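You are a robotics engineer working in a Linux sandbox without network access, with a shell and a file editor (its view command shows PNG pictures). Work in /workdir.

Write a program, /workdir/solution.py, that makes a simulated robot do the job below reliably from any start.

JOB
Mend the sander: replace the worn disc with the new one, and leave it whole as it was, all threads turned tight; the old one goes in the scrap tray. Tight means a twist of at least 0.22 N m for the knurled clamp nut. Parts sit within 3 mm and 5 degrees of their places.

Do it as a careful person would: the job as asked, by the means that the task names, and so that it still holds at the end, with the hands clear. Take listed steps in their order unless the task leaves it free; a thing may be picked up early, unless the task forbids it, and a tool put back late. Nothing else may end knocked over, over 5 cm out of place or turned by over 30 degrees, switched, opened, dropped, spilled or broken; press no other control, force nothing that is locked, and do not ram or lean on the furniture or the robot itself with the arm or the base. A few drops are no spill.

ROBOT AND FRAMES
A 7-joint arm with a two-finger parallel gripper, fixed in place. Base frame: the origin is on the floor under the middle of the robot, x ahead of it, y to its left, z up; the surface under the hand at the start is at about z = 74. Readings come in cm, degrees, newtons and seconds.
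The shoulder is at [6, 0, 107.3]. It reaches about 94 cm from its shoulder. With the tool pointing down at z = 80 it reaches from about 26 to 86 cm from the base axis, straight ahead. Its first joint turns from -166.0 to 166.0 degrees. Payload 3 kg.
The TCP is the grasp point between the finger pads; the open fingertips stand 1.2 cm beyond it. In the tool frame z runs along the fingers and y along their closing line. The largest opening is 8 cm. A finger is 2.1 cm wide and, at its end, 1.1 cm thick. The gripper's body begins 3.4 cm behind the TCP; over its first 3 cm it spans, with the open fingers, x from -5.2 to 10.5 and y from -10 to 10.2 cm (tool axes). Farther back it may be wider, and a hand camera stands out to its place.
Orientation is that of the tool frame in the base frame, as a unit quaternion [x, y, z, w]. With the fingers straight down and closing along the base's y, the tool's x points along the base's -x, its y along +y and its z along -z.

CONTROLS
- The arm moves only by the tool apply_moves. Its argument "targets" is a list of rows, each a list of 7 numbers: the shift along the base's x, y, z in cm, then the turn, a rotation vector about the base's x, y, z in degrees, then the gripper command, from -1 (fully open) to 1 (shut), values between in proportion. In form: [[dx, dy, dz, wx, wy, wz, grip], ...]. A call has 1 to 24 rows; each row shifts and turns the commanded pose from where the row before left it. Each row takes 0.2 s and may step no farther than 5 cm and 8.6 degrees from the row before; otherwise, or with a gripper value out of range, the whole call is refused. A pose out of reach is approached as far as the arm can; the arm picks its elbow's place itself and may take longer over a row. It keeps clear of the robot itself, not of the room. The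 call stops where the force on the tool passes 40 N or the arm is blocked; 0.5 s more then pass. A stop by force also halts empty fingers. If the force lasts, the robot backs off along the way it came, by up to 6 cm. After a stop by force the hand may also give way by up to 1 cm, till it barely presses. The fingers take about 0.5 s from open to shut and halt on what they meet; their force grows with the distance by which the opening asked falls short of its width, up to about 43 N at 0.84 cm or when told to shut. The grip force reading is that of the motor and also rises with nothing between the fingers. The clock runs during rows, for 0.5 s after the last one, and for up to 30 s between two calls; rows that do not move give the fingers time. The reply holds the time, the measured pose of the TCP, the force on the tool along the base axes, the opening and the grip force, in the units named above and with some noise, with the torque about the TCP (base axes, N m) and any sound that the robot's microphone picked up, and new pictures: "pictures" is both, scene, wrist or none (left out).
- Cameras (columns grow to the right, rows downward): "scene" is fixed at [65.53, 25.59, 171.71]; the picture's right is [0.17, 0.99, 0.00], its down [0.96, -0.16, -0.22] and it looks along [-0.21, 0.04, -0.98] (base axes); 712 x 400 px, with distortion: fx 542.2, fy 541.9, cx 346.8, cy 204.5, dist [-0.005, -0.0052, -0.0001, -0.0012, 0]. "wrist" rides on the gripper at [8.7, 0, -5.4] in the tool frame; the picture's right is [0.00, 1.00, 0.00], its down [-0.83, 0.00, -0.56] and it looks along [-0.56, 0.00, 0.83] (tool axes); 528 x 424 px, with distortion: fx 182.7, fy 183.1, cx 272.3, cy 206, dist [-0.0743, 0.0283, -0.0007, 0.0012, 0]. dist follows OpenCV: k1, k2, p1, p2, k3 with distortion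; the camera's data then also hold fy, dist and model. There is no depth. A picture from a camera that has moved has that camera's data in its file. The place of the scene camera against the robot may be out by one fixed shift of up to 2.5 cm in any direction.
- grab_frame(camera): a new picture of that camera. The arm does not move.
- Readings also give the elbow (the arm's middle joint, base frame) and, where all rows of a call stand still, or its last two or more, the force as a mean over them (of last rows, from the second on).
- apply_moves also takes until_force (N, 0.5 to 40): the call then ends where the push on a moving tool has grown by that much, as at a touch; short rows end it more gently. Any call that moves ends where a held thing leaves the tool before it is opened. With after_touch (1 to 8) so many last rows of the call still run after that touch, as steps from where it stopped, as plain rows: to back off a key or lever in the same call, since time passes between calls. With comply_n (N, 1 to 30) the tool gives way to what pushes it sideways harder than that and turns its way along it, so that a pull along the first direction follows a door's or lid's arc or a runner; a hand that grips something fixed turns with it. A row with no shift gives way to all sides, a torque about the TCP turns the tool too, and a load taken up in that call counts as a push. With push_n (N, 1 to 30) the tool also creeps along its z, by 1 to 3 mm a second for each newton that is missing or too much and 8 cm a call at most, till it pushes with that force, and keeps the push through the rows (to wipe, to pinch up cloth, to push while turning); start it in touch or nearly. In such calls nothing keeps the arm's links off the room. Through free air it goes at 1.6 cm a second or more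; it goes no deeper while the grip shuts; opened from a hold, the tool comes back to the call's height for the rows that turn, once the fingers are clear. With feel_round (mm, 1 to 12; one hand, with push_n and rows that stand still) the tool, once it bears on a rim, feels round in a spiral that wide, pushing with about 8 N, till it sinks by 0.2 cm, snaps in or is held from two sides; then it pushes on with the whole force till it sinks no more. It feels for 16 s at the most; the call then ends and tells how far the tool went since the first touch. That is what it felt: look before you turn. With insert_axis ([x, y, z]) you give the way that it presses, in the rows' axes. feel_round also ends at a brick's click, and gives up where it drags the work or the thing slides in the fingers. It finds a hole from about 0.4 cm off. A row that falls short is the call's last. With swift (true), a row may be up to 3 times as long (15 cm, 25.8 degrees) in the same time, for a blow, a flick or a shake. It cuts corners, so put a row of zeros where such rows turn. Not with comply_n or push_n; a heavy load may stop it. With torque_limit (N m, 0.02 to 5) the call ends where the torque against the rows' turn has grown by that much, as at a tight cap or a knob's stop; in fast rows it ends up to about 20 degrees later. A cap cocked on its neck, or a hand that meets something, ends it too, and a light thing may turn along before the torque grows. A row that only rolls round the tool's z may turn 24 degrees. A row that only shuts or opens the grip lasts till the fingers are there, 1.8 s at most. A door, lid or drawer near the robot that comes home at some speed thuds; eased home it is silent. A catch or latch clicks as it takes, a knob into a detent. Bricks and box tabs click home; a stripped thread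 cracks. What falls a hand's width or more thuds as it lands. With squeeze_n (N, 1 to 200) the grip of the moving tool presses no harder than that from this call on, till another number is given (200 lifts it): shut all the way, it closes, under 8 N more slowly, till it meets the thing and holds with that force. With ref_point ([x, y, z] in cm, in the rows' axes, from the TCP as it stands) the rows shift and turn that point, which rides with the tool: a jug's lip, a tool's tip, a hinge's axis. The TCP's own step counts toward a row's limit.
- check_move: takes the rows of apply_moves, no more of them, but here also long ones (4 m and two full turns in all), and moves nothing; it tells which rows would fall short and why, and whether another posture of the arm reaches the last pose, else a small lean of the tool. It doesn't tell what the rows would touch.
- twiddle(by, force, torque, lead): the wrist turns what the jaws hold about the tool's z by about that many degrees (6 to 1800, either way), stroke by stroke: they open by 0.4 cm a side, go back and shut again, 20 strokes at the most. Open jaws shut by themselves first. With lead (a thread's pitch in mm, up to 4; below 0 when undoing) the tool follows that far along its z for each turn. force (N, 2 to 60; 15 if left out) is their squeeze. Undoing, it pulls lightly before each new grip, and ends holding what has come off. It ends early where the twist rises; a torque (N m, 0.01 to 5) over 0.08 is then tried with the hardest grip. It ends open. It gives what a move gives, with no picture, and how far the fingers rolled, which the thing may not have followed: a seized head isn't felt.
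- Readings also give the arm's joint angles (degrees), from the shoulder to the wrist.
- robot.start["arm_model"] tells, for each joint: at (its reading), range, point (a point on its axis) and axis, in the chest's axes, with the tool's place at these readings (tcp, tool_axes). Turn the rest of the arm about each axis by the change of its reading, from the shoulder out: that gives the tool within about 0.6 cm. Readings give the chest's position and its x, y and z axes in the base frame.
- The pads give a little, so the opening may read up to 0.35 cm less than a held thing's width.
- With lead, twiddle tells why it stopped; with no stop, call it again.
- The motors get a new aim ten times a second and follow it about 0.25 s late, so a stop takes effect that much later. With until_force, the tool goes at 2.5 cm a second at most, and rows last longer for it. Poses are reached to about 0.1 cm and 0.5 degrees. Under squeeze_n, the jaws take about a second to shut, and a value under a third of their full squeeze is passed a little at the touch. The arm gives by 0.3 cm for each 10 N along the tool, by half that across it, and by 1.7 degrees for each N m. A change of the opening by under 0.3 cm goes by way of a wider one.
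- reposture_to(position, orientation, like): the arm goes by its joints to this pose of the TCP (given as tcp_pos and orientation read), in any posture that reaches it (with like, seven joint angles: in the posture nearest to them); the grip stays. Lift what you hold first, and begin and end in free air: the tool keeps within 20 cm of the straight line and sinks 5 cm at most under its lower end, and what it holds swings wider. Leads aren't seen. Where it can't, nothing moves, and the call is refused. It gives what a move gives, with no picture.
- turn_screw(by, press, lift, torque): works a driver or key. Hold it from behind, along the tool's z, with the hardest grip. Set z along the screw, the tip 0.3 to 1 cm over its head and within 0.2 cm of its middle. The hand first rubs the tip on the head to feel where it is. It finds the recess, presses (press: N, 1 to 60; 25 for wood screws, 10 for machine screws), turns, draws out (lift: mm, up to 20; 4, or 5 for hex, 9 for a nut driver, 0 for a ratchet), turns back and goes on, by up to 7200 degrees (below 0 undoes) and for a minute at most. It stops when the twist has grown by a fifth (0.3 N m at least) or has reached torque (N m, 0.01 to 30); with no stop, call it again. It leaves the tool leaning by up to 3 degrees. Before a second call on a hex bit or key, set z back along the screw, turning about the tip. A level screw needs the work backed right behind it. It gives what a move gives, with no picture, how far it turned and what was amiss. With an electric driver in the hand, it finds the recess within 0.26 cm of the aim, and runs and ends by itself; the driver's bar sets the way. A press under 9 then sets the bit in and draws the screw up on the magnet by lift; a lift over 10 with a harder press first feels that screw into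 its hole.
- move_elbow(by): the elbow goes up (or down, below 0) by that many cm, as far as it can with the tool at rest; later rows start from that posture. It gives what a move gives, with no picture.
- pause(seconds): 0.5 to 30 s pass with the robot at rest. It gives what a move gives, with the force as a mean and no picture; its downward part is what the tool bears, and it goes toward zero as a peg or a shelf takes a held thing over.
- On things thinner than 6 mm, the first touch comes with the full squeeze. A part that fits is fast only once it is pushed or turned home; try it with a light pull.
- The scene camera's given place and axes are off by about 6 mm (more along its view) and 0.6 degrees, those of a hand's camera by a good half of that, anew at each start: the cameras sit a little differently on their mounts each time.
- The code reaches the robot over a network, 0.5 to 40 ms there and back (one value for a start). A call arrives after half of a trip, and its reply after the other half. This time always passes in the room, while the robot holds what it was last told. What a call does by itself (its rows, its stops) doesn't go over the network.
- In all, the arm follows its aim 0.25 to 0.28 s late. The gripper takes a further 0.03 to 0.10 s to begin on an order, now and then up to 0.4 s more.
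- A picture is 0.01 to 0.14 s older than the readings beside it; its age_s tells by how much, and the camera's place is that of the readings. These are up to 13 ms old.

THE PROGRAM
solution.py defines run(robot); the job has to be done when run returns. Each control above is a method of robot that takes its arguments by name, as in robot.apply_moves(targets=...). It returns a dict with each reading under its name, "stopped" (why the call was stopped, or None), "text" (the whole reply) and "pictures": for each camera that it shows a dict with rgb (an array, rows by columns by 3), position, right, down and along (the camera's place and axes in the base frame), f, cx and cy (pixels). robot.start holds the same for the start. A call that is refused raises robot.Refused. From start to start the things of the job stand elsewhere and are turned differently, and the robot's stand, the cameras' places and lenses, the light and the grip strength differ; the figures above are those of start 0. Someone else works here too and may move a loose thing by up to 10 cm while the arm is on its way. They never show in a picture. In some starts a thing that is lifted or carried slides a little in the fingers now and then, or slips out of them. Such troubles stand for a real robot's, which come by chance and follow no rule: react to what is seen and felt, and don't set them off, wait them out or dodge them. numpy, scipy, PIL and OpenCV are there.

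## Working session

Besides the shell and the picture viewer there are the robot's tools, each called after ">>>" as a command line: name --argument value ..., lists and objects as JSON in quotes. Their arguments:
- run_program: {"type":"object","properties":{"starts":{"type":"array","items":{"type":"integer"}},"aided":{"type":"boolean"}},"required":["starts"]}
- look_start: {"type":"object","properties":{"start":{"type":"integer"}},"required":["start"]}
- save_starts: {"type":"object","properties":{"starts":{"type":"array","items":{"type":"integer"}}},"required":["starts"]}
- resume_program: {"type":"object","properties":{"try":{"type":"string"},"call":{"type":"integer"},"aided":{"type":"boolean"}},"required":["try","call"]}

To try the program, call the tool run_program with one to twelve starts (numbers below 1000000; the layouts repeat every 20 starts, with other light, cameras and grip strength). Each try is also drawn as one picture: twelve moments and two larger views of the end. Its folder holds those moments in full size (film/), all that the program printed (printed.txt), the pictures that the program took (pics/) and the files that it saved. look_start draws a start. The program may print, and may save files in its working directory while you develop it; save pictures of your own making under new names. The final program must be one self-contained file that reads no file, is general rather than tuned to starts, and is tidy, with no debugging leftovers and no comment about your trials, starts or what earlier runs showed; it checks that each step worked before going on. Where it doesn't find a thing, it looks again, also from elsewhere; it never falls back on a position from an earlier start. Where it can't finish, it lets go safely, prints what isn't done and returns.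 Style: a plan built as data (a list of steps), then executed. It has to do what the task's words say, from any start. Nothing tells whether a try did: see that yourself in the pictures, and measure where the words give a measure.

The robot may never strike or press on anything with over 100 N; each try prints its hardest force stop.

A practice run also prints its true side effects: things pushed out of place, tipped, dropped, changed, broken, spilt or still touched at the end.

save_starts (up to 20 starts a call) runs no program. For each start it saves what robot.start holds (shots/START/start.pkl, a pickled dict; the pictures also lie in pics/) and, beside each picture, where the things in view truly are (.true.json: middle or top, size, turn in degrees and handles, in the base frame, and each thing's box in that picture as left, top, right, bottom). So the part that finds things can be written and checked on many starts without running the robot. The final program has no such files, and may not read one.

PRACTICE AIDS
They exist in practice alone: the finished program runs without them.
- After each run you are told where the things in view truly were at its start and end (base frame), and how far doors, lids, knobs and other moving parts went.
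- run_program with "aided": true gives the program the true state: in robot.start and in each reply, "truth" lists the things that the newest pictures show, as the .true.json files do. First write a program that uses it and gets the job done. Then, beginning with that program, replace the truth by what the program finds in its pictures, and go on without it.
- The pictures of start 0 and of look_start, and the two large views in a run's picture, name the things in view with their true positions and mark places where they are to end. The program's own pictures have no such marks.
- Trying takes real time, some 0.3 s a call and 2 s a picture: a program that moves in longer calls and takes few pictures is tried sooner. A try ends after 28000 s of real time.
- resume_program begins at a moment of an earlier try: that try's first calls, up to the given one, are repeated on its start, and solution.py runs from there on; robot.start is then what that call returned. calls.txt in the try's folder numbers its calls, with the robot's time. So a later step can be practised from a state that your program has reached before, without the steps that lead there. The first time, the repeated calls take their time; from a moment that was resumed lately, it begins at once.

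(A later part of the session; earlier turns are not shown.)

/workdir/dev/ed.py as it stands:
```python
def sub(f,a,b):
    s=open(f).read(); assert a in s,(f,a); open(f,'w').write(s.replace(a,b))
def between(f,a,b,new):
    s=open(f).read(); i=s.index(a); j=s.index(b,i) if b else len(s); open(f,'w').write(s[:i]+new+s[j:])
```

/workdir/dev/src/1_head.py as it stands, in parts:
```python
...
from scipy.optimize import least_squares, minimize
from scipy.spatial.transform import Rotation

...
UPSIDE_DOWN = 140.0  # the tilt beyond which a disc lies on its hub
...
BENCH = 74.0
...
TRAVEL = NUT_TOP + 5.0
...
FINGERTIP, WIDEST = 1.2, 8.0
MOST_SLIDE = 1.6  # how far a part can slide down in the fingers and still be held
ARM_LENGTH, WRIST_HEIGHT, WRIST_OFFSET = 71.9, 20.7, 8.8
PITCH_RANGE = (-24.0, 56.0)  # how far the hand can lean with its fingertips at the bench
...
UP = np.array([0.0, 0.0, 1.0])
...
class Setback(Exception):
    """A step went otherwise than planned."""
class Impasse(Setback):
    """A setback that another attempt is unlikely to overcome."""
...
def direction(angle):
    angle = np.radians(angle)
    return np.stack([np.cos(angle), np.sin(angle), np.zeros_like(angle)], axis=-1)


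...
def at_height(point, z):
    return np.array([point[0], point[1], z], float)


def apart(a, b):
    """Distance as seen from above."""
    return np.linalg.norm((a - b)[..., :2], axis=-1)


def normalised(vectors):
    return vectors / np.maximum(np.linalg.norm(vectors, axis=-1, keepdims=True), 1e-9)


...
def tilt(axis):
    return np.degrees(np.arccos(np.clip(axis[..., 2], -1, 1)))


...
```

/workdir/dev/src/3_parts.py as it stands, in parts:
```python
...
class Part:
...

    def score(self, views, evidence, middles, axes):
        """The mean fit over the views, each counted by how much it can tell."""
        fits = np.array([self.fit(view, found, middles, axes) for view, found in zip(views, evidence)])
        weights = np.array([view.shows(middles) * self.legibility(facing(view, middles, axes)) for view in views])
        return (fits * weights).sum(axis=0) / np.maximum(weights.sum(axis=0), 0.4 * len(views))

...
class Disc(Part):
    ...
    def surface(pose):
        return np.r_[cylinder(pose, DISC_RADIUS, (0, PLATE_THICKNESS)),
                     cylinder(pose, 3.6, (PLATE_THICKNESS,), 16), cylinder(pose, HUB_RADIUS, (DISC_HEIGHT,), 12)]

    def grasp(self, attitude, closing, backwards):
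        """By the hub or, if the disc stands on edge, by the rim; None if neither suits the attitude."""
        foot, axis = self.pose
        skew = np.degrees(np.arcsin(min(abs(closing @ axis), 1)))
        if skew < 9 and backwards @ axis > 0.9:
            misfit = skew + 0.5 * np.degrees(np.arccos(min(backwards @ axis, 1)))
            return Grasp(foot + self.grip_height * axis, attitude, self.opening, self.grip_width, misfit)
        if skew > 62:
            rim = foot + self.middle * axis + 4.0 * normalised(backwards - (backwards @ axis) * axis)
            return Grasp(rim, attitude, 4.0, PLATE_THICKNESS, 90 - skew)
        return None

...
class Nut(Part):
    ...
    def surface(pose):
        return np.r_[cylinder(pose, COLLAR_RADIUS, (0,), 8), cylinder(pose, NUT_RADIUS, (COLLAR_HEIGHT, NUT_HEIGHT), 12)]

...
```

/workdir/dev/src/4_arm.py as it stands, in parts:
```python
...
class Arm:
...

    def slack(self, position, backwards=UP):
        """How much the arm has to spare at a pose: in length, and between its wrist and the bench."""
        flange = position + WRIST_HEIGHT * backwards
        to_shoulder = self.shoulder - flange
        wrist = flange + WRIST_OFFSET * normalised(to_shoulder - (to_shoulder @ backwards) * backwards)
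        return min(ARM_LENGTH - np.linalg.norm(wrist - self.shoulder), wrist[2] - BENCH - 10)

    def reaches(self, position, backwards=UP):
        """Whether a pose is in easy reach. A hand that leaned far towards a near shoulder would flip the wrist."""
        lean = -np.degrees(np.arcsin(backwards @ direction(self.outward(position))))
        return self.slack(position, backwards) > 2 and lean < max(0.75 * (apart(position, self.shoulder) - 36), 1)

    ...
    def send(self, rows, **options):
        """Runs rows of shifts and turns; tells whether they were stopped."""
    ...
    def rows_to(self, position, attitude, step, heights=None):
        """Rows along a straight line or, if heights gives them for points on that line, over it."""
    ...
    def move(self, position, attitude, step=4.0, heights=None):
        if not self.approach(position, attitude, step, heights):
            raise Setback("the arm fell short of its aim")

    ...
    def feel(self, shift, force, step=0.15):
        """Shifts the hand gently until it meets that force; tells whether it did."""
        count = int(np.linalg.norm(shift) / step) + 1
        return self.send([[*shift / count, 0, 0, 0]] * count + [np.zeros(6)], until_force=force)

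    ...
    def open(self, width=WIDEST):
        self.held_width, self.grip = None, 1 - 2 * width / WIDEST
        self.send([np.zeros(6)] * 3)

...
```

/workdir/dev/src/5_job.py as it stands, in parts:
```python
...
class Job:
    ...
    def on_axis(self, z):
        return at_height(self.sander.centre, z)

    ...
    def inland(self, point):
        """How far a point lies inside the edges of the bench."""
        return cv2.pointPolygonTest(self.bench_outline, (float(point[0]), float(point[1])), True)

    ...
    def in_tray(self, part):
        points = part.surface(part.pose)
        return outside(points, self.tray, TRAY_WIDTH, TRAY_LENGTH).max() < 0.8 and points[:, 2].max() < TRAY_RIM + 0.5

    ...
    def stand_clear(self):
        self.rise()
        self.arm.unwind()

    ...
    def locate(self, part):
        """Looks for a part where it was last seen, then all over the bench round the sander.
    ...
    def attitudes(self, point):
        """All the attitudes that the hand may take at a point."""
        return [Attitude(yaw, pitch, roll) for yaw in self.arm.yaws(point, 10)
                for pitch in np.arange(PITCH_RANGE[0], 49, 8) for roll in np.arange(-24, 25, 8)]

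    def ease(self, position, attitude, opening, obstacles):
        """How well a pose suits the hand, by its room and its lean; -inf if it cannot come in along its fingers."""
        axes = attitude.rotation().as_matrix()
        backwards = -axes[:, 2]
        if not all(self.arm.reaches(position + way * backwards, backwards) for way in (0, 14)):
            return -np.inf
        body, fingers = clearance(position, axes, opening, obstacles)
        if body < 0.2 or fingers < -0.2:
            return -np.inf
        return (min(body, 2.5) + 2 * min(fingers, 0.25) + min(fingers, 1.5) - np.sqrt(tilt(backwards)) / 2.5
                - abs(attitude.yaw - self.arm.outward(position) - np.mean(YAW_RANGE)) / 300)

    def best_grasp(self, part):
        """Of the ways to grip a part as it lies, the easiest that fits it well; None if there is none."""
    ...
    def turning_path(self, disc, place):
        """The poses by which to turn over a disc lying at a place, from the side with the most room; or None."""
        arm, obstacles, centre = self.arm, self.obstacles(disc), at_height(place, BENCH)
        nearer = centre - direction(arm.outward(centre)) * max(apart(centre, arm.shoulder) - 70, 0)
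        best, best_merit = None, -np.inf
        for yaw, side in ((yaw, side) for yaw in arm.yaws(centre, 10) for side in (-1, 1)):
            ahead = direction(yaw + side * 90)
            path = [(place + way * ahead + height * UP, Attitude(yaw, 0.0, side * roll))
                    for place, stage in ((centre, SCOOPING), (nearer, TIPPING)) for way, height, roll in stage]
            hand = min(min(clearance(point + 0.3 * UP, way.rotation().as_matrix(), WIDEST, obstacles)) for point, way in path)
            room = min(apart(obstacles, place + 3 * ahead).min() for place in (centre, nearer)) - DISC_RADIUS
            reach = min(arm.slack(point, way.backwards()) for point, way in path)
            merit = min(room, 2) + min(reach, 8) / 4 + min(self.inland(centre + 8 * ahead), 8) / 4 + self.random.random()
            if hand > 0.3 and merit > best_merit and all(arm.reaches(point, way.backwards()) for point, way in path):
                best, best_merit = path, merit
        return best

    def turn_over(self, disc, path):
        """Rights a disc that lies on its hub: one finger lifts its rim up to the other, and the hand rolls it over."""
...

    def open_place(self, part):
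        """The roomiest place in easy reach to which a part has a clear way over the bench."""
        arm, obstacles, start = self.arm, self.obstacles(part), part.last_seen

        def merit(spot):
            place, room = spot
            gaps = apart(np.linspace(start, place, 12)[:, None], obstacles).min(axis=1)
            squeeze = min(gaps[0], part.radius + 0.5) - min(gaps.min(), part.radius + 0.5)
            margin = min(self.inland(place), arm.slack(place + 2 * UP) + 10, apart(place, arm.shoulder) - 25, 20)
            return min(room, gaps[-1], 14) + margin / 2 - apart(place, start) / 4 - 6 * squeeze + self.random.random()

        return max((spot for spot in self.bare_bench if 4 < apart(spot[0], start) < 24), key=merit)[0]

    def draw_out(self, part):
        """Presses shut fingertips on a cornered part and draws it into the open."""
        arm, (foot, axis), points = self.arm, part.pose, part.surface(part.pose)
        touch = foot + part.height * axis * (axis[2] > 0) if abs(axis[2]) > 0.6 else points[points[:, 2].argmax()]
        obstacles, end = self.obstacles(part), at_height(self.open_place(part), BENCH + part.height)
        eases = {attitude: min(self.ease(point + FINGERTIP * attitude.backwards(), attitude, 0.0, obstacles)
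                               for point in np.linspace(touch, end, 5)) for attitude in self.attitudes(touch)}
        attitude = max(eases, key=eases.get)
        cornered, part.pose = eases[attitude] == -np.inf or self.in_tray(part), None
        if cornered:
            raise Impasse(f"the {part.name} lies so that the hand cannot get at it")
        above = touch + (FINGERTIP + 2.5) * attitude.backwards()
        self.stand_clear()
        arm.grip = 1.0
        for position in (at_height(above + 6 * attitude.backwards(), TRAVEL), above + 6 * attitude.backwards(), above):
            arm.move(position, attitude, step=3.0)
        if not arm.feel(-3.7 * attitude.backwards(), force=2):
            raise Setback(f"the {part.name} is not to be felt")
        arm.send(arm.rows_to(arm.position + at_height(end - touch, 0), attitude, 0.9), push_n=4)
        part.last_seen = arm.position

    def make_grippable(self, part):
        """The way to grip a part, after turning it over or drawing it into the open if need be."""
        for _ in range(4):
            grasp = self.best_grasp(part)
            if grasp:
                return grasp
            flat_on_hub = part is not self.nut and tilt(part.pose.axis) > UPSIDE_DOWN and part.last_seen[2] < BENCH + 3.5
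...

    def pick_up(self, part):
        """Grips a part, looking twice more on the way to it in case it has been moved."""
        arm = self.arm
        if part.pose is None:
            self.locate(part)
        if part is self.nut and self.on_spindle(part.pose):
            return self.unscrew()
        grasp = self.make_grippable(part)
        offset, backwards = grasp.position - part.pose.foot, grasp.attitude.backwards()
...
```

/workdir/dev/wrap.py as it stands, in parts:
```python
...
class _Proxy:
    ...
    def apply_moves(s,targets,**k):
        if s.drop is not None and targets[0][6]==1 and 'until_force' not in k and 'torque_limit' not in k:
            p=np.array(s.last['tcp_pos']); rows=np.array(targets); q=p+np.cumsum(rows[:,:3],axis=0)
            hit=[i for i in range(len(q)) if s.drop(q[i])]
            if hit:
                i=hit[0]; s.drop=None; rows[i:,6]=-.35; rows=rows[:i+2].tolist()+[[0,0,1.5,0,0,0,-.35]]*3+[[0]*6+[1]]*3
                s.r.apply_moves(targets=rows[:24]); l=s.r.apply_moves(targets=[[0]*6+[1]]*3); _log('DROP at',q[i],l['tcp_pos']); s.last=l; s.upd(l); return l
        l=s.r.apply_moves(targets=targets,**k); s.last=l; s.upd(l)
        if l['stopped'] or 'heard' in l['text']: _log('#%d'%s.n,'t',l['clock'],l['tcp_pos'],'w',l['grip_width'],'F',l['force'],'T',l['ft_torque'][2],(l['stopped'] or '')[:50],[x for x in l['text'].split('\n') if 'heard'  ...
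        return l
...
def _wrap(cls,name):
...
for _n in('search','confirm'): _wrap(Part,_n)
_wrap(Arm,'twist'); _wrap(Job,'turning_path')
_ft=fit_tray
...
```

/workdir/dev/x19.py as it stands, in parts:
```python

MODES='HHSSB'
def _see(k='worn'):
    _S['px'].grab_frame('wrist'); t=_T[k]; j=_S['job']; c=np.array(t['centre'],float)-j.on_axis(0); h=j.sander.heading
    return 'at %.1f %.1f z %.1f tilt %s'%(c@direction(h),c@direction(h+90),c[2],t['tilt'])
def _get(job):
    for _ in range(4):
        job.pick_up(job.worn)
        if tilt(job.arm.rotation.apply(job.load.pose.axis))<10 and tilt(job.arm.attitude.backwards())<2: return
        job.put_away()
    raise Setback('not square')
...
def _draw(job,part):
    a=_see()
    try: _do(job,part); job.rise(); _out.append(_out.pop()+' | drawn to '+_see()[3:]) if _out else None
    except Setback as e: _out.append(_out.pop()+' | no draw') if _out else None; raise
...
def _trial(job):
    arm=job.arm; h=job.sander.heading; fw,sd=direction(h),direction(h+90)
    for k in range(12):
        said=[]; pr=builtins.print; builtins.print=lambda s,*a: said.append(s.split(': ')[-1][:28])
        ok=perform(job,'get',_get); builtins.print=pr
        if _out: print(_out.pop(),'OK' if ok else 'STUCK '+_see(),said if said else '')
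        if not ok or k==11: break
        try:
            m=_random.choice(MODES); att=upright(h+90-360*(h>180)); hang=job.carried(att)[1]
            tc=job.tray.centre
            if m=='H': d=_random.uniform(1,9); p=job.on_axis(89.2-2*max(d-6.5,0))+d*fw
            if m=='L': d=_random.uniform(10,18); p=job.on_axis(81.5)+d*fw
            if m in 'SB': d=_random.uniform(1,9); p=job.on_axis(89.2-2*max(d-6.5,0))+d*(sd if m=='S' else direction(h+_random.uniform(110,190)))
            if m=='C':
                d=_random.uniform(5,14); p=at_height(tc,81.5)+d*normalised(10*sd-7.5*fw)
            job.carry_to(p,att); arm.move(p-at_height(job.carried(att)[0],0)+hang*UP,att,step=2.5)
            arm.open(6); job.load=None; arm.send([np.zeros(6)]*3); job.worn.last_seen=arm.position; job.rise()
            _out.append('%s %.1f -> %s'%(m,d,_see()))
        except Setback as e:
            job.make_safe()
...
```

```bash
cd /workdir/dev/src; cat > /tmp/e.py <<'EOF'
exec(open('../ed.py').read())
sub('1_head.py','ARM_LENGTH, WRIST_HEIGHT, WRIST_OFFSET = 71.9, 20.7, 8.8','ARM_LENGTH, WRIST_HEIGHT, WRIST_OFFSET, WRIST_RADIUS = 71.9, 20.7, 8.8, 5.5')
between('4_arm.py','    def slack(','    def reaches(','''    def wrist(self, position, backwards):
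        """Where the wrist is at a pose, and the axis about which it bends."""
        flange = position + WRIST_HEIGHT * backwards
        axis = normalised(np.cross(backwards, self.shoulder - flange))
        return flange + WRIST_OFFSET * np.cross(axis, backwards), axis

    def slack(self, position, backwards=UP):
        """How much the arm has to spare at a pose: in length, and between its wrist and the bench."""
        wrist, _ = self.wrist(position, backwards)
        return min(ARM_LENGTH - np.linalg.norm(wrist - self.shoulder), wrist[2] - BENCH - 10)

    def forearm_room(self, position, backwards, obstacles):
        wrist, axis = self.wrist(position, backwards)
        core = np.linspace(wrist - 8 * axis, wrist + 8 * axis, 5)
        core = np.concatenate([core + way * normalised(self.shoulder - wrist) for way in (0, 5, 10, 15)])
        return cdist(core, obstacles).min() - WRIST_RADIUS

''')
sub('1_head.py','from scipy.spatial.transform','from scipy.spatial.distance import cdist\nfrom scipy.spatial.transform')
sub('5_job.py','''        if body < 0.2 or fingers < -0.2:
''','''        if body < 0.2 or fingers < -0.2 or self.arm.forearm_room(position, backwards, obstacles) < 2:
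''')
sub('5_job.py','''            if hand > 0.3 and merit > best_merit and all(arm.reaches(point, way.backwards()) for point, way in path):
''','''            if hand > 0.3 and merit > best_merit and all(
                    arm.reaches(point, way.backwards()) and arm.forearm_room(point, way.backwards(), obstacles) > 2
                    for point, way in path):
''')
sub('3_parts.py','''    def score(self, views''','''    def lies_flat(self):
        return abs(self.pose.axis[2]) > 0.94 and self.last_seen[2] < BENCH + 3.5

    def must_be_turned(self):
        return False

    def score(self, views''')
sub('3_parts.py','''    def grasp(self, attitude, closing, backwards):
        """By the hub''','''    def must_be_turned(self):
        return tilt(self.pose.axis) > UPSIDE_DOWN

    def grasp(self, attitude, closing, backwards):
        """By the hub''')
between('5_job.py','    def open_place(','    def pick_up(','''    def open_place(self, part):
        """A roomy place in easy reach to which a part has a clear way and at which it can be turned over."""
        arm, obstacles, start = self.arm, self.obstacles(part), part.last_seen

        def merit(spot):
            place, room = spot
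            gaps = apart(np.linspace(start, place, 12)[:, None], obstacles).min(axis=1)
            squeeze = min(gaps[0], part.radius + 0.5) - min(gaps.min(), part.radius + 0.5)
            margin = min(self.inland(place), arm.slack(place + 2 * UP) + 10, apart(place, arm.shoulder) - 25, 20)
            return min(room, gaps[-1], 14) + margin / 2 - apart(place, start) / 4 - 6 * squeeze + self.random.random()

        spots = sorted((spot for spot in self.bare_bench if 4 < apart(spot[0], start) < 24), key=merit, reverse=True)
        for place, _ in spots[:80]:
            if part is self.nut or self.turning_path(part, place):
                return place
        raise Impasse(f"there is no open place near the {part.name}")

    def draw_out(self, part):
        """Brings a cornered part into the open with shut fingers: pressing on it if it lies flat, else from behind."""
        arm, (foot, axis), points, flat = self.arm, part.pose, part.surface(part.pose), part.lies_flat()
        obstacles, shift = self.obstacles(part), at_height(self.open_place(part) - part.last_seen, 0)
        if flat:
            touch, itself = foot + part.height * axis * (axis[2] > 0), obstacles
        else:
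            touch, itself = points[(points @ shift).argmin()] - 2.2 * normalised(shift) - 0.8 * UP, np.r_[obstacles, points]
        way = [(touch, itself)] + [(point, obstacles) for point in np.linspace(touch, touch + shift, 6)[1:]]
        eases = {attitude: min(self.ease(point + FINGERTIP * attitude.backwards(), attitude, 0.0, near) for point, near in way)
                 for attitude in self.attitudes(touch)}
        attitude = max(eases, key=eases.get)
        cornered, part.pose = eases[attitude] == -np.inf or self.in_tray(part), None
        if cornered:
            raise Impasse(f"the {part.name} lies so that the hand cannot get at it")
        backwards = attitude.backwards()
        self.stand_clear()
        arm.grip = 1.0
        arm.move(at_height(touch + 10 * backwards, max(touch[2] + 10, TRAVEL)), attitude)
        for height in (10, FINGERTIP + 4):
            arm.move(touch + height * backwards, attitude, step=3.0)
        if arm.feel(-(4 + flat) * backwards, force=2) != flat:
            raise Setback(f"the {part.name} does not lie as it seemed to")
        arm.send(arm.rows_to(arm.position + shift, attitude, 0.9), until_force=15, **({"push_n": 4} if flat else {}))
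        part.last_seen = arm.position

    def make_grippable(self, part):
        """The way to grip a part, after turning it over or drawing it into the open if need be."""
        for _ in range(4):
            grasp = self.best_grasp(part)
            if grasp:
                return grasp
            path = part.must_be_turned() and part.lies_flat() and self.turning_path(part, part.last_seen)
            if path:
                self.turn_over(part, path)
            else:
                self.draw_out(part)
            self.locate(part)
        raise Impasse(f"the {part.name} lies so that the hand cannot grip it")

''')
EOF
python /tmp/e.py; cd ..; python - <<'EOF'
exec(open('ed.py').read())
sub('wrap.py',"(l['stopped'] or '')[:50]","(l['stopped'] or '')[:50 if 'changed' in (l['stopped'] or '') else 200]")
sub('wrap.py',"; _wrap(Job,'turning_path')","")
sub('x19.py',"MODES='HHSSB'","MODES='HHHS'")
sub('x19.py',"    a=_see()\n","    a=_see(); _t0=time.process_time()\n")
sub('x19.py',"' | drawn to '+_see()[3:])","' | drawn to '+_see()[3:]+_tr())")
sub('x19.py',"_out.append('%s %.1f -> %s'%(m,d,_see()))","_out.append('%s %.1f -> %s'%(m,d,_see()+_tr()))")
sub('x19.py',"def _get(job):","def _tr():\n    return ' T%.1f'%apart(np.array(_T['scra']['centre']),_S['job'].on_axis(0)+20*direction(_S['job'].sander.heading))\ndef _get(job):")
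sub('x19.py',"if not ok or k==11: break","if not ok or k==7 or float(_tr()[2:])>2.5: break")
sub('x19.py',"if m=='H': d=_random.uniform(1,9)","if m=='H': d=_random.uniform(2,8)")
EOF
./build.sh x19.py
```

```text
1512 ../solution.py
```

>>> run_program --starts '[102,105,106,107,108,109,111,112,115,118,120,121]' --aided true

```text
start 102: the program ran to its end; ended at 743 s after 400 calls; force stops 1, the hardest at 40 N; side effects: head disc worn is still touched; picture: runs/060_start102/film.png
truly, at the start (base frame, cm): new disc middle [34.0, 50.3, 75.4], turned -169.0 degrees; knurled clamp nut middle [48.8, 43.1, 87.1], turned -45.0 degrees; worn disc middle [48.8, 43.1, 84.8], turned -45.0 degrees; scrap tray top [62.2, 28.3, 74.4], turned -45.0 degrees
truly, at the end (base frame, cm): new disc middle [34.0, 50.3, 75.4], turned -169.0 degrees; knurled clamp nut middle [46.8, 59.3, 74.9], turned 17.0 degrees; worn disc middle [65.3, 25.4, 75.8], turned 122.0 degrees; scrap tray top [65.4, 25.4, 74.4], turned -53.0 degrees; scrap tray middle [65.4, 25.4, 77.0], turned -53.0 degrees
H 5.9 -> at 11.8 -0.2 z 77.4 tilt 134 T1.9 | drawn to 11.6 8.0 z 77.2 tilt 135 T1.9 | no draw | no draw | no draw | no draw | drawn to 11.3 10.2 z 75.4 tilt 180 T3.2 OK ['the worn disc does not lie a', 'the worn disc does not lie a', 'the worn disc does not lie a', 'the worn disc does not lie a']
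Done: the new disc is on, the nut is tight and the worn disc is in the scrap tray.

start 105: the program ran to its end; ended at 663 s after 404 calls; force stops 0; side effects: head disc worn is still touched; scrap tray is still touched; picture: runs/060_start105/film.png
truly, at the start (base frame, cm): new disc middle [41.2, 59.4, 75.4], turned -133.0 degrees; knurled clamp nut middle [52.3, 39.6, 87.1], turned -45.0 degrees; worn disc middle [52.3, 39.6, 84.8], turned -45.0 degrees; scrap tray top [65.8, 24.8, 74.4], turned -45.0 degrees; scrap tray middle [65.8, 24.8, 77.0], turned -45.0 degrees
truly, at the end (base frame, cm): new disc middle [41.2, 59.4, 75.4], turned -133.0 degrees; knurled clamp nut middle [56.4, 57.8, 74.9], turned -49.0 degrees; worn disc middle [68.4, 21.9, 75.8], turned 21.0 degrees; scrap tray top [68.4, 21.8, 74.4], turned -53.0 degrees; scrap tray middle [68.4, 21.8, 77.0], turned -53.0 degrees
S 3.6 -> at 1.7 13.0 z 75.4 tilt 0 T1.3 OK 
H 5.8 -> at 11.8 2.2 z 78.6 tilt 110 T1.7 OK 
H 2.7 -> at 12.0 1.6 z 77.2 tilt 138 T2.8 | drawn to 10.8 10.3 z 75.4 tilt 180 T2.8 OK 
Done: the new disc is on, the nut is tight and the worn disc is in the scrap tray.

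start 106: the program ran to its end; ended at 955 s after 526 calls; force stops 1, the hardest at 40 N; side effects: head disc worn is still touched; scrap tray is still touched; picture: runs/060_start106/film.png
truly, at the start (base frame, cm): new disc middle [47.7, 48.0, 75.4], turned -28.0 degrees; knurled clamp nut middle [55.9, 36.1, 87.1], turned -45.0 degrees; worn disc middle [55.9, 36.1, 84.8], turned -45.0 degrees; scrap tray top [69.3, 21.2, 74.4], turned -45.0 degrees; scrap tray middle [69.3, 21.2, 77.0], turned -45.0 degrees
truly, at the end (base frame, cm): new disc middle [47.7, 48.0, 75.4], turned -28.0 degrees; knurled clamp nut middle [59.9, 54.1, 74.9], turned -54.0 degrees; worn disc middle [72.0, 18.6, 75.8], turned 45.0 degrees; scrap tray top [72.1, 18.5, 74.4], turned -56.0 degrees; scrap tray middle [72.1, 18.5, 77.0], turned -56.0 degrees
S 5.0 -> at -0.4 20.2 z 75.4 tilt 180 T0.7 | drawn to 6.8 13.0 z 75.4 tilt 180 T0.7 OK ['it slipped out of the finger']
H 6.8 -> at 11.7 -0.2 z 79.7 tilt 175 T2.2 | no draw | drawn to 10.7 4.3 z 75.4 tilt 180 T3.2 | drawn to 11.3 8.0 z 75.4 tilt 180 T3.2 | drawn to 10.7 9.7 z 75.4 tilt 180 T3.2 OK ['the worn disc does not lie a', 'the worn disc lies so that t']
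Done: the new disc is on, the nut is tight and the worn disc is in the scrap tray.

start 107: the program ran to its end; ended at 806 s after 453 calls; force stops 0; side effects: head disc worn is still touched; picture: runs/060_start107/film.png
truly, at the start (base frame, cm): new disc middle [41.6, 59.4, 75.4], turned -2.0 degrees; knurled clamp nut middle [48.8, 43.1, 87.1], turned -45.0 degrees; worn disc middle [48.8, 43.1, 84.8], turned -45.0 degrees; scrap tray top [62.2, 28.3, 74.4], turned -45.0 degrees
truly, at the end (base frame, cm): new disc middle [41.6, 59.4, 75.4], turned -2.0 degrees; knurled clamp nut middle [56.8, 57.0, 74.9], turned -11.0 degrees; worn disc middle [63.7, 25.5, 75.8], turned -127.0 degrees; scrap tray top [65.3, 25.3, 74.4], turned -48.0 degrees; scrap tray middle [65.3, 25.3, 77.0], turned -48.0 degrees
H 3.1 -> at 9.9 -0.1 z 79.8 tilt 178 T1.4 | drawn to 7.7 -9.0 z 75.4 tilt 180 T1.4 | drawn to 7.7 -8.9 z 75.4 tilt 180 T1.4 | drawn to 4.5 -12.5 z 75.4 tilt 180 T1.4 | drawn to 2.3 -14.4 z 75.4 tilt 180 T1.4 OK ['the worn disc lies so that t', 'the worn disc is not where i']
H 5.8 -> at 12.0 1.5 z 78.7 tilt 108 T1.8 OK ['the place for the worn disc ']
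Done: the new disc is on, the nut is tight and the worn disc is in the scrap tray.

start 108: the program ran to its end; ended at 443 s after 242 calls; force stops 0; side effects: head disc worn is still touched; picture: runs/060_start108/film.png
truly, at the start (base frame, cm): new disc middle [34.3, 37.5, 75.4], turned 35.0 degrees; knurled clamp nut middle [48.8, 29.0, 87.1], turned -45.0 degrees; worn disc middle [48.8, 29.0, 84.8], turned -45.0 degrees; scrap tray top [62.2, 14.1, 74.4], turned -45.0 degrees; scrap tray middle [62.2, 14.1, 77.0], turned -45.0 degrees
truly, at the end (base frame, cm): new disc middle [34.3, 37.5, 75.4], turned 35.0 degrees; knurled clamp nut middle [60.9, 47.0, 74.9], turned -53.0 degrees; worn disc middle [65.1, 38.3, 75.4], turned -111.0 degrees; scrap tray top [64.7, 12.4, 74.4], turned -49.0 degrees; scrap tray middle [64.7, 12.4, 77.0], turned -49.0 degrees
H 6.4 -> at 12.0 0.0 z 77.1 tilt 137 T2.4 | drawn to 10.5 15.1 z 75.4 tilt 180 T3.0 | drawn to 7.0 18.1 z 75.4 tilt 180 T3.0 OK 
Done: the new disc is on, the nut is tight and the worn disc is in the scrap tray.

start 109: the program ran to its end; ended at 535 s after 304 calls; force stops 0; side effects: head disc worn is still touched; scrap tray is still touched; picture: runs/060_start109/film.png
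truly, at the start (base frame, cm): new disc middle [38.8, 53.9, 75.4], turned 169.0 degrees; knurled clamp nut middle [45.3, 39.6, 87.1], turned -45.0 degrees; worn disc middle [45.3, 39.6, 84.8], turned -45.0 degrees; scrap tray top [58.7, 24.7, 74.4], turned -45.0 degrees
truly, at the end (base frame, cm): new disc middle [38.8, 53.9, 75.4], turned 169.0 degrees; knurled clamp nut middle [63.4, 49.7, 74.9], turned 1.0 degrees; worn disc middle [60.6, 22.9, 75.8], turned 88.0 degrees; scrap tray top [60.4, 22.6, 74.4], turned -52.0 degrees; scrap tray middle [60.4, 22.6, 77.0], turned -52.0 degrees
H 6.1 -> at 11.9 1.6 z 77.3 tilt 135 T2.3 | drawn to 10.2 10.9 z 75.4 tilt 180 T2.3 OK 
Done: the new disc is on, the nut is tight and the worn disc is in the scrap tray.

start 111: the program ran to its end; ended at 1299 s after 903 calls; force stops 0; side effects: head disc worn on the floor; head disc worn was dropped, not set down; picture: runs/060_start111/film.png
truly, at the start (base frame, cm): new disc middle [35.7, 51.8, 75.4], turned -40.0 degrees; knurled clamp nut middle [45.2, 32.5, 87.1], turned -45.0 degrees; worn disc middle [45.2, 32.5, 84.8], turned -45.0 degrees; scrap tray top [58.7, 17.7, 74.4], turned -45.0 degrees
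truly, at the end (base frame, cm): new disc middle [35.7, 51.8, 75.4], turned -40.0 degrees; knurled clamp nut middle [55.2, 52.6, 74.9], turned -50.0 degrees; scrap tray top [59.5, 17.0, 74.4], turned -46.0 degrees
H 2.0 -> at 8.1 -6.9 z 76.6 tilt 15 T0.6 OK 
H 2.2 -> at 8.9 6.9 z 76.4 tilt 13 T1.2 OK 
S 6.3 -> at 1.4 21.5 z 75.4 tilt 180 T1.2 OK 
H 3.8 -> at 219.6 -7.5 z 3.4 tilt 26 T1.2 STUCK at 220.5 -7.3 z 1.4 tilt 0 ['the worn disc is not to be s', 'the worn disc is not to be s', 'the worn disc is not to be s']
Done: the new disc is on, the nut is tight and the worn disc is in the scrap tray.

start 112: the program ran to its end; ended at 759 s after 462 calls; force stops 0; side effects: head disc worn is still touched; picture: runs/060_start112/film.png
truly, at the start (base frame, cm): new disc middle [22.7, 42.0, 75.4], turned -105.0 degrees; knurled clamp nut middle [45.2, 32.5, 87.1], turned -45.0 degrees; worn disc middle [45.2, 32.5, 84.8], turned -45.0 degrees; scrap tray top [58.7, 17.7, 74.4], turned -45.0 degrees; scrap tray middle [58.7, 17.7, 77.0], turned -45.0 degrees
truly, at the end (base frame, cm): new disc middle [22.7, 42.0, 75.4], turned -105.0 degrees; knurled clamp nut middle [65.2, 40.5, 74.9], turned -5.0 degrees; worn disc middle [59.8, 15.2, 75.8], turned -14.0 degrees; scrap tray top [59.9, 14.8, 74.4], turned -45.0 degrees; scrap tray middle [59.9, 14.8, 77.0], turned -45.0 degrees; yellow plug middle [85.9, -7.4, 74.7], turned 44.0 degrees
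H 5.2 -> at 8.6 7.3 z 76.4 tilt 13 T1.5 OK 
S 3.3 -> at 0.6 15.4 z 75.4 tilt 0 T1.6 OK 
H 5.8 -> at 11.8 -3.4 z 77.3 tilt 134 T2.5 | no draw | no draw | drawn to 9.7 10.9 z 75.4 tilt 180 T3.0 OK ['the worn disc lies so that t', 'the worn disc does not lie a']
Done: the new disc is on, the nut is tight and the worn disc is in the scrap tray.

start 115: the program ran to its end; ended at 388 s after 210 calls; force stops 0; side effects: none; picture: runs/060_start115/film.png
truly, at the start (base frame, cm): new disc middle [37.5, -4.9, 75.4], turned 76.0 degrees; knurled clamp nut middle [50.0, -9.0, 87.1], turned -90.0 degrees; worn disc middle [50.0, -9.0, 84.8], turned -90.0 degrees; scrap tray top [49.0, -29.0, 74.4], turned -90.0 degrees
truly, at the end (base frame, cm): new disc middle [37.5, -4.9, 75.4], turned 76.0 degrees; knurled clamp nut middle [64.0, 5.0, 74.9], turned -81.0 degrees; worn disc middle [49.2, -20.8, 77.3], turned 138.0 degrees; scrap tray top [49.0, -30.9, 74.4], turned -90.0 degrees; scrap tray middle [49.0, -30.9, 77.0], turned -90.0 degrees
H 6.9 -> at 11.8 -0.8 z 77.3 tilt 135 T2.2 | no draw | no draw | no draw STUCK at 11.8 -0.8 z 77.3 tilt 135 ['the worn disc lies so that t', 'the worn disc lies so that t', 'the worn disc lies so that t']
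Done: the new disc is on, the nut is tight and the worn disc is in the scrap tray.

start 118: the program ran to its end; ended at 392 s after 195 calls; force stops 0; side effects: none; picture: runs/060_start118/film.png
truly, at the start (base frame, cm): new disc middle [48.1, 60.1, 75.4], turned 55.0 degrees; knurled clamp nut middle [55.9, 43.1, 87.1], turned -45.0 degrees; worn disc middle [55.9, 43.1, 84.8], turned -45.0 degrees; scrap tray top [69.3, 28.3, 74.4], turned -45.0 degrees
truly, at the end (base frame, cm): new disc middle [48.1, 60.1, 75.4], turned 55.0 degrees; knurled clamp nut middle [36.0, 45.1, 74.9], turned -42.0 degrees; worn disc middle [81.6, 37.4, 75.4], turned 119.0 degrees; scrap tray top [69.2, 28.1, 74.4], turned -45.0 degrees; scrap tray middle [69.2, 28.1, 77.0], turned -45.0 degrees
S 1.1 -> at 22.0 14.6 z 75.4 tilt 0 T0.8 | no draw | no draw | no draw STUCK at 22.0 14.6 z 75.4 tilt 0 ['there is no open place near ', 'there is no open place near ', 'there is no open place near ']
Done: the new disc is on, the nut is tight and the worn disc is in the scrap tray.

start 120: the program ran to its end; ended at 349 s after 188 calls; force stops 0; side effects: head disc worn was dropped, not set down; picture: runs/060_start120/film.png
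truly, at the start (base frame, cm): new disc middle [48.7, 47.2, 75.4], turned -78.0 degrees; knurled clamp nut middle [55.9, 36.1, 87.1], turned -45.0 degrees; worn disc middle [55.9, 36.1, 84.8], turned -45.0 degrees; scrap tray top [69.3, 21.2, 74.4], turned -45.0 degrees
truly, at the end (base frame, cm): new disc middle [48.7, 47.2, 75.4], turned -78.0 degrees; knurled clamp nut middle [59.9, 52.3, 74.9], turned 14.0 degrees; worn disc middle [64.2, 27.6, 77.3], turned -156.0 degrees; scrap tray top [70.6, 19.8, 74.4], turned -46.0 degrees; scrap tray middle [70.6, 19.8, 77.0], turned -46.0 degrees
H 3.0 -> at 11.9 0.1 z 77.3 tilt 135 T2.1 | no draw | no draw | no draw STUCK at 11.9 0.1 z 77.3 tilt 135 ['the worn disc lies so that t', 'the worn disc lies so that t', 'the worn disc lies so that t']
Done: the new disc is on, the nut is tight and the worn disc is in the scrap tray.

start 121: the program ran to its end; ended at 354 s after 158 calls; force stops 0; side effects: head disc worn was dropped, not set down; picture: runs/060_start121/film.png
truly, at the start (base frame, cm): new disc middle [52.7, 65.9, 75.4], turned 55.0 degrees; knurled clamp nut middle [52.3, 46.7, 87.1], turned -45.0 degrees; worn disc middle [52.3, 46.7, 84.8], turned -45.0 degrees; scrap tray top [65.8, 31.8, 74.4], turned -45.0 degrees; scrap tray middle [65.8, 31.8, 77.0], turned -45.0 degrees
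truly, at the end (base frame, cm): new disc middle [52.7, 65.9, 75.4], turned 55.0 degrees; knurled clamp nut middle [32.5, 48.9, 74.9], turned -38.0 degrees; worn disc middle [71.9, 56.0, 75.4], turned -29.0 degrees; scrap tray top [65.8, 31.8, 74.4], turned -45.0 degrees; scrap tray middle [65.8, 31.8, 77.0], turned -45.0 degrees
S 2.8 -> at 7.6 20.3 z 75.4 tilt 0 T1.4 | no draw | no draw | no draw STUCK at 7.6 20.3 z 75.4 tilt 0 ['there is no open place near ', 'there is no open place near ', 'there is no open place near ']
Done: the new disc is on, the nut is tight and the worn disc is in the scrap tray.
```

```bash
cd /workdir/runs; for d in 102 106 112 107; do echo "== $d"; grep -E -A4 "draw_out|turn_over" 060_start$d/log.txt | grep -v -E "locate|^--|make_safe|pick_up" | sed -E 's/^ +//; s/stopped in row/row/; s/the force on the tool//' | cut -c1-200 | head -32; done; grep -h "passed" 060_start10[26]/log.txt | cut -c1-330
```

```text
== 102
draw_out worn disc #153 t 275
open_place worn disc #153 t 275 -> [62.71 41.09 74.  ]
search . . [57.06 36.43 78.17] 18 #182 t 333 -> (0.74,Pose([62.04 41.09 78.41] tilt 135 az -47)) centre [62.72 40.36 77.42] TRUE [62.6, 40.4, 77.2] tilt 135
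search . . [62.32 40.79 78.  ] 18 #196 t 350 -> (0.75,Pose([61.88 41.1  78.2 ] tilt 134 az -45)) centre [62.6  40.39 77.24] TRUE [62.6, 40.4, 77.2] tilt 135
draw_out worn disc #197 t 350 !! the worn disc does not lie as it seemed to
open_place worn disc #197 t 350 -> [62.71 45.09 74.  ]
#203 t 377.4 [59.29, 34.9, 80.98] w 0.02 F [-0.2, 0.8, 0.6] T -0.01 row 17:  changed b []
draw_out worn disc #224 t 400 !! the worn disc does not lie as it seemed to
open_place worn disc #224 t 400 -> [62.71 49.09 74.  ]
#229 t 427.8 [61.71, 34.75, 81.2] w 0.0 F [-0.2, 0.1, 0.0] T 0.01 row 20:  changed b []
draw_out worn disc #247 t 447 !! the worn disc does not lie as it seemed to
open_place worn disc #247 t 447 -> [62.71 49.09 74.  ]
#252 t 476.0 [61.77, 35.02, 81.19] w 0.01 F [-0.1, 0.1, 0.6] T 0.0 row 21:  changed b []
draw_out worn disc #270 t 495 !! the worn disc does not lie as it seemed to
open_place worn disc #270 t 495 -> [62.71 47.09 74.  ]
#277 t 526.2 [61.11, 35.34, 81.42] w 0.03 F [-0.3, 0.4, 1.0] T 0.0 row 17:  changed b []
draw_out worn disc #296 t 546
open_place worn disc #296 t 546 -> [66.71 45.09 74.  ]
#302 t 577.1 [63.69, 42.06, 77.99] w 0.01 F [0.4, 0.4, 1.2] T -0.01 row 5:  changed by []
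#303 t 578.2 [64.45, 42.64, 77.99] w 0.01 F [-1.2, -1.3, 1.8] T 0.01 row 2:  passed its limit at 40 N (the readings are from after the stop); the commanded pose is now the measured one []
turn_over worn disc . #320 t 597
#327 t 619.1 [62.3, 45.05, 78.17] w 8.0 F [0.1, -0.3, 1.0] T 0.03 row 3:  changed by []
REPOSTURE [-78.1, 40.7, 122.6, 129.7, -34.4, 77.5, -150.7] -> [29.2, -18.9, 2.4, 131.5, 0.9, 67.3, -45.8] None t 643.0
search . . [63.99 42.14 76.22] 18 #354 t 659 -> (0.81,Pose([63.14 40.68 74.2 ] tilt 5 az 131)) centre [63.07 40.76 75.6 ] TRUE [63.3, 40.6, 75.4] tilt 0
== 106
draw_out worn disc #150 t 272
open_place worn disc #150 t 272 -> [69.79 40.09 74.  ]
#157 t 316.9 [69.27, 50.59, 78.42] w 0.01 F [0.1, 0.0, 0.5] T -0.03 row 24:  changed b []
search . . [69.11 40.08 78.39] 18 #176 t 341 -> (0.86,Pose([69.81 40.28 76.51] tilt 178 az -129)) centre [69.77 40.23 75.12] TRUE [69.9, 40.2, 75.4] tilt 180
turn_over worn disc . #176 t 341 !! it slipped out of the fingers
#183 t 365.3 [67.68, 42.86, 78.17] w 7.99 F [-0.7, -1.1, 1.0] T 0.02 row 2:  changed by []
#190 t 377.3 [66.15, 35.89, 84.67] w 0.0 F [0.4, -2.4, -1.1] T -0.01 row 4: the held thing left the tool; the commanded pose is now the measured one []
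turn_over worn disc . #208 t 398
#214 t 420.8 [66.67, 39.65, 78.14] w 8.02 F [0.6, -0.5, 1.0] T -0.02 row 24:  changed b []
search . . [68.12 36.65 76.22] 18 #239 t 452 -> (0.70,Pose([67.09 33.59 74.78] tilt 11 az -7)) centre [67.35 33.56 76.16] TRUE [67.3, 33.3, 76.3] tilt 11
fit_tray 7 [69.47 21.15 74.  ] -> (array([70.13, 20.12, 74.  ]), np.float64(128.5))
draw_out worn disc #346 t 613 !! the worn disc does not lie as it seemed to
open_place worn disc #346 t 613 -> [69.79 34.09 74.  ]
#351 t 639.3 [58.91, 22.11, 80.56] w 0.0 F [0.8, -0.1, 0.2] T 0.01 row 4:  changed by []
draw_out worn disc #369 t 660
open_place worn disc #369 t 660 -> [69.79 34.09 74.  ]
search . . [65.31 28.47 80.18] 18 #392 t 708 -> (0.71,Pose([66.28 31.54 76.56] tilt 176 az -85)) centre [66.29 31.45 75.17] TRUE [66.4, 31.3, 75.4] tilt 180
fit_tray 7 [71.28 19.52 74.  ] -> (array([71.76, 19.21, 74.  ]), np.float64(126.5))
draw_out worn disc #393 t 708
open_place worn disc #393 t 708 -> [69.79 34.09 74.  ]
#399 t 735.6 [66.39, 31.49, 77.99] w 0.01 F [0.1, 0.9, 1.3] T 0.04 row 4:  changed by []
search . . [69.9  34.08 77.98] 18 #417 t 757 -> (0.77,Pose([69.36 33.71 76.55] tilt 177 az -93)) centre [69.35 33.64 75.15] TRUE [69.5, 33.5, 75.4] tilt 180
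draw_out worn disc #418 t 757
open_place worn disc #418 t 757 -> [71.79 38.09 74.  ]
#424 t 788.6 [69.41, 33.76, 77.98] w 0.01 F [-0.2, 0.1, 0.3] T 0.01 row 5:  changed by []
#425 t 790.6 [70.87, 36.39, 77.99] w 0.03 F [-1.0, -0.3, 3.1] T -0.06 row 5:  passed its limit at 40 N (the readings are from after the stop); the commanded pose is now the measured one []
turn_over worn disc . #442 t 809
#449 t 833.3 [68.85, 38.35, 78.18] w 7.99 F [-0.1, -0.7, 0.9] T 0.02 row 3:  changed by []
search . . [70.25 35.22 76.22] 18 #474 t 866 -> (0.69,Pose([69.39 31.7  74.17] tilt 4 az -116)) centre [69.35 31.61 75.56] TRUE [69.4, 31.8, 75.4] tilt 0
fit_tray 7 [71.65 19.47 74.  ] -> (array([72.14, 18.53, 74.  ]), np.float64(122.6))
== 112
draw_out worn disc #301 t 488 !! the worn disc lies so that the hand cannot get at it
open_place worn disc #301 t 488 -> [63.27 34.48 74.  ]
draw_out worn disc #317 t 516 !! the worn disc does not lie as it seemed to
open_place worn disc #317 t 516 -> [61.27 34.48 74.  ]
#323 t 540.0 [46.59, 16.06, 79.8] w 0.0 F [-0.2, -0.4, 0.7] T 0.03 row 19:  changed b []
draw_out worn disc #344 t 562
open_place worn disc #344 t 562 -> [61.27 34.48 74.  ]
search . . [56.99 28.36 77.99] 18 #373 t 622 -> (0.83,Pose([59.76 33.57 76.54] tilt 179 az -58)) centre [59.78 33.55 75.14] TRUE [59.8, 33.6, 75.4] tilt 180
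search . . [59.77 33.56 75.96] 18 #387 t 637 -> (0.80,Pose([59.82 33.6  76.5 ] tilt 178 az -102)) centre [59.81 33.54 75.1 ] TRUE [59.8, 33.6, 75.4] tilt 180
turn_over worn disc . #387 t 637
#391 t 650.6 [57.89, 36.41, 78.16] w 7.97 F [-0.2, 0.2, 0.8] T 0.03 row 3:  changed by []
search . . [59.82 33.57 76.22] 18 #416 t 681 -> (0.75,Pose([61.67 31.91 74.01] tilt 2 az 112)) centre [61.65 31.96 75.4 ] TRUE [61.7, 31.9, 75.4] tilt 0
fit_tray 7 [59.69 15.88 74.  ] -> (array([59.92, 15.18, 74.  ]), np.float64(135.1))
== 107
draw_out worn disc #160 t 285
open_place worn disc #160 t 285 -> [44.8  27.09 74.  ]
search . . [50.33 31.8  81.31] 18 #184 t 352 -> (0.77,Pose([48.06 31.39 76.72] tilt 177 az -58)) centre [48.1  31.32 75.33] TRUE [48.1, 31.3, 75.4] tilt 180
fit_tray 7 [62.65 28.12 74.  ] -> (array([62.23, 28.14, 74.  ]), np.float64(135.8))
draw_out worn disc #185 t 352
open_place worn disc #185 t 352 -> [40.8  31.09 74.  ]
#190 t 382.5 [48.13, 31.31, 77.99] w 0.0 F [0.3, 0.0, -0.8] T -0.02 row 5:  changed by []
#191 t 383.9 [47.0, 31.34, 77.99] w 0.0 F [-1.8, 0.5, 4.6] T -0.02 row 3:  changed by []
draw_out worn disc #209 t 404
open_place worn disc #209 t 404 -> [42.8  31.09 74.  ]
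#214 t 432.4 [47.97, 31.45, 78.0] w 0.0 F [-0.4, -0.5, 0.3] T 0.03 row 5:  changed by []
search . . [42.73 31.09 77.99] 18 #232 t 455 -> (0.87,Pose([43.28 31.05 76.57] tilt 179 az -127)) centre [43.26 31.02 75.17] TRUE [43.3, 31.0, 75.4] tilt 180
draw_out worn disc #233 t 455
open_place worn disc #233 t 455 -> [38.8  31.09 74.  ]
#238 t 481.0 [43.34, 31.07, 78.0] w 0.0 F [-0.9, 0.4, 1.7] T 0.03 row 5:  changed by []
#239 t 483.2 [39.96, 31.21, 78.0] w 0.0 F [0.4, 0.7, 0.5] T 0.02 row 5:  changed by []
turn_over worn disc . #259 t 515
#264 t 530.9 [37.86, 33.47, 78.15] w 7.95 F [-0.3, 0.2, -0.2] T 0.01 row 24:  changed b []
search . . [40.36 31.18 76.22] 18 #291 t 566 -> (0.82,Pose([41.26 30.   73.96] tilt 2 az 76)) centre [41.27 30.05 75.36] TRUE [41.3, 30.0, 75.4] tilt 0
fit_tray 7 [62.22 28.11 74.  ] -> (array([62.35, 28.22, 74.  ]), np.float64(136.9))
    #303 t 578.2 [64.45, 42.64, 77.99] w 0.01 F [-1.2, -1.3, 1.8] T 0.01 stopped in row 2: the force on the tool passed its limit at 40 N (the readings are from after the stop); the commanded pose is now the measured one []
    #425 t 790.6 [70.87, 36.39, 77.99] w 0.03 F [-1.0, -0.3, 3.1] T -0.06 stopped in row 5: the force on the tool passed its limit at 40 N (the readings are from after the stop); the commanded pose is now the measured one []
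```

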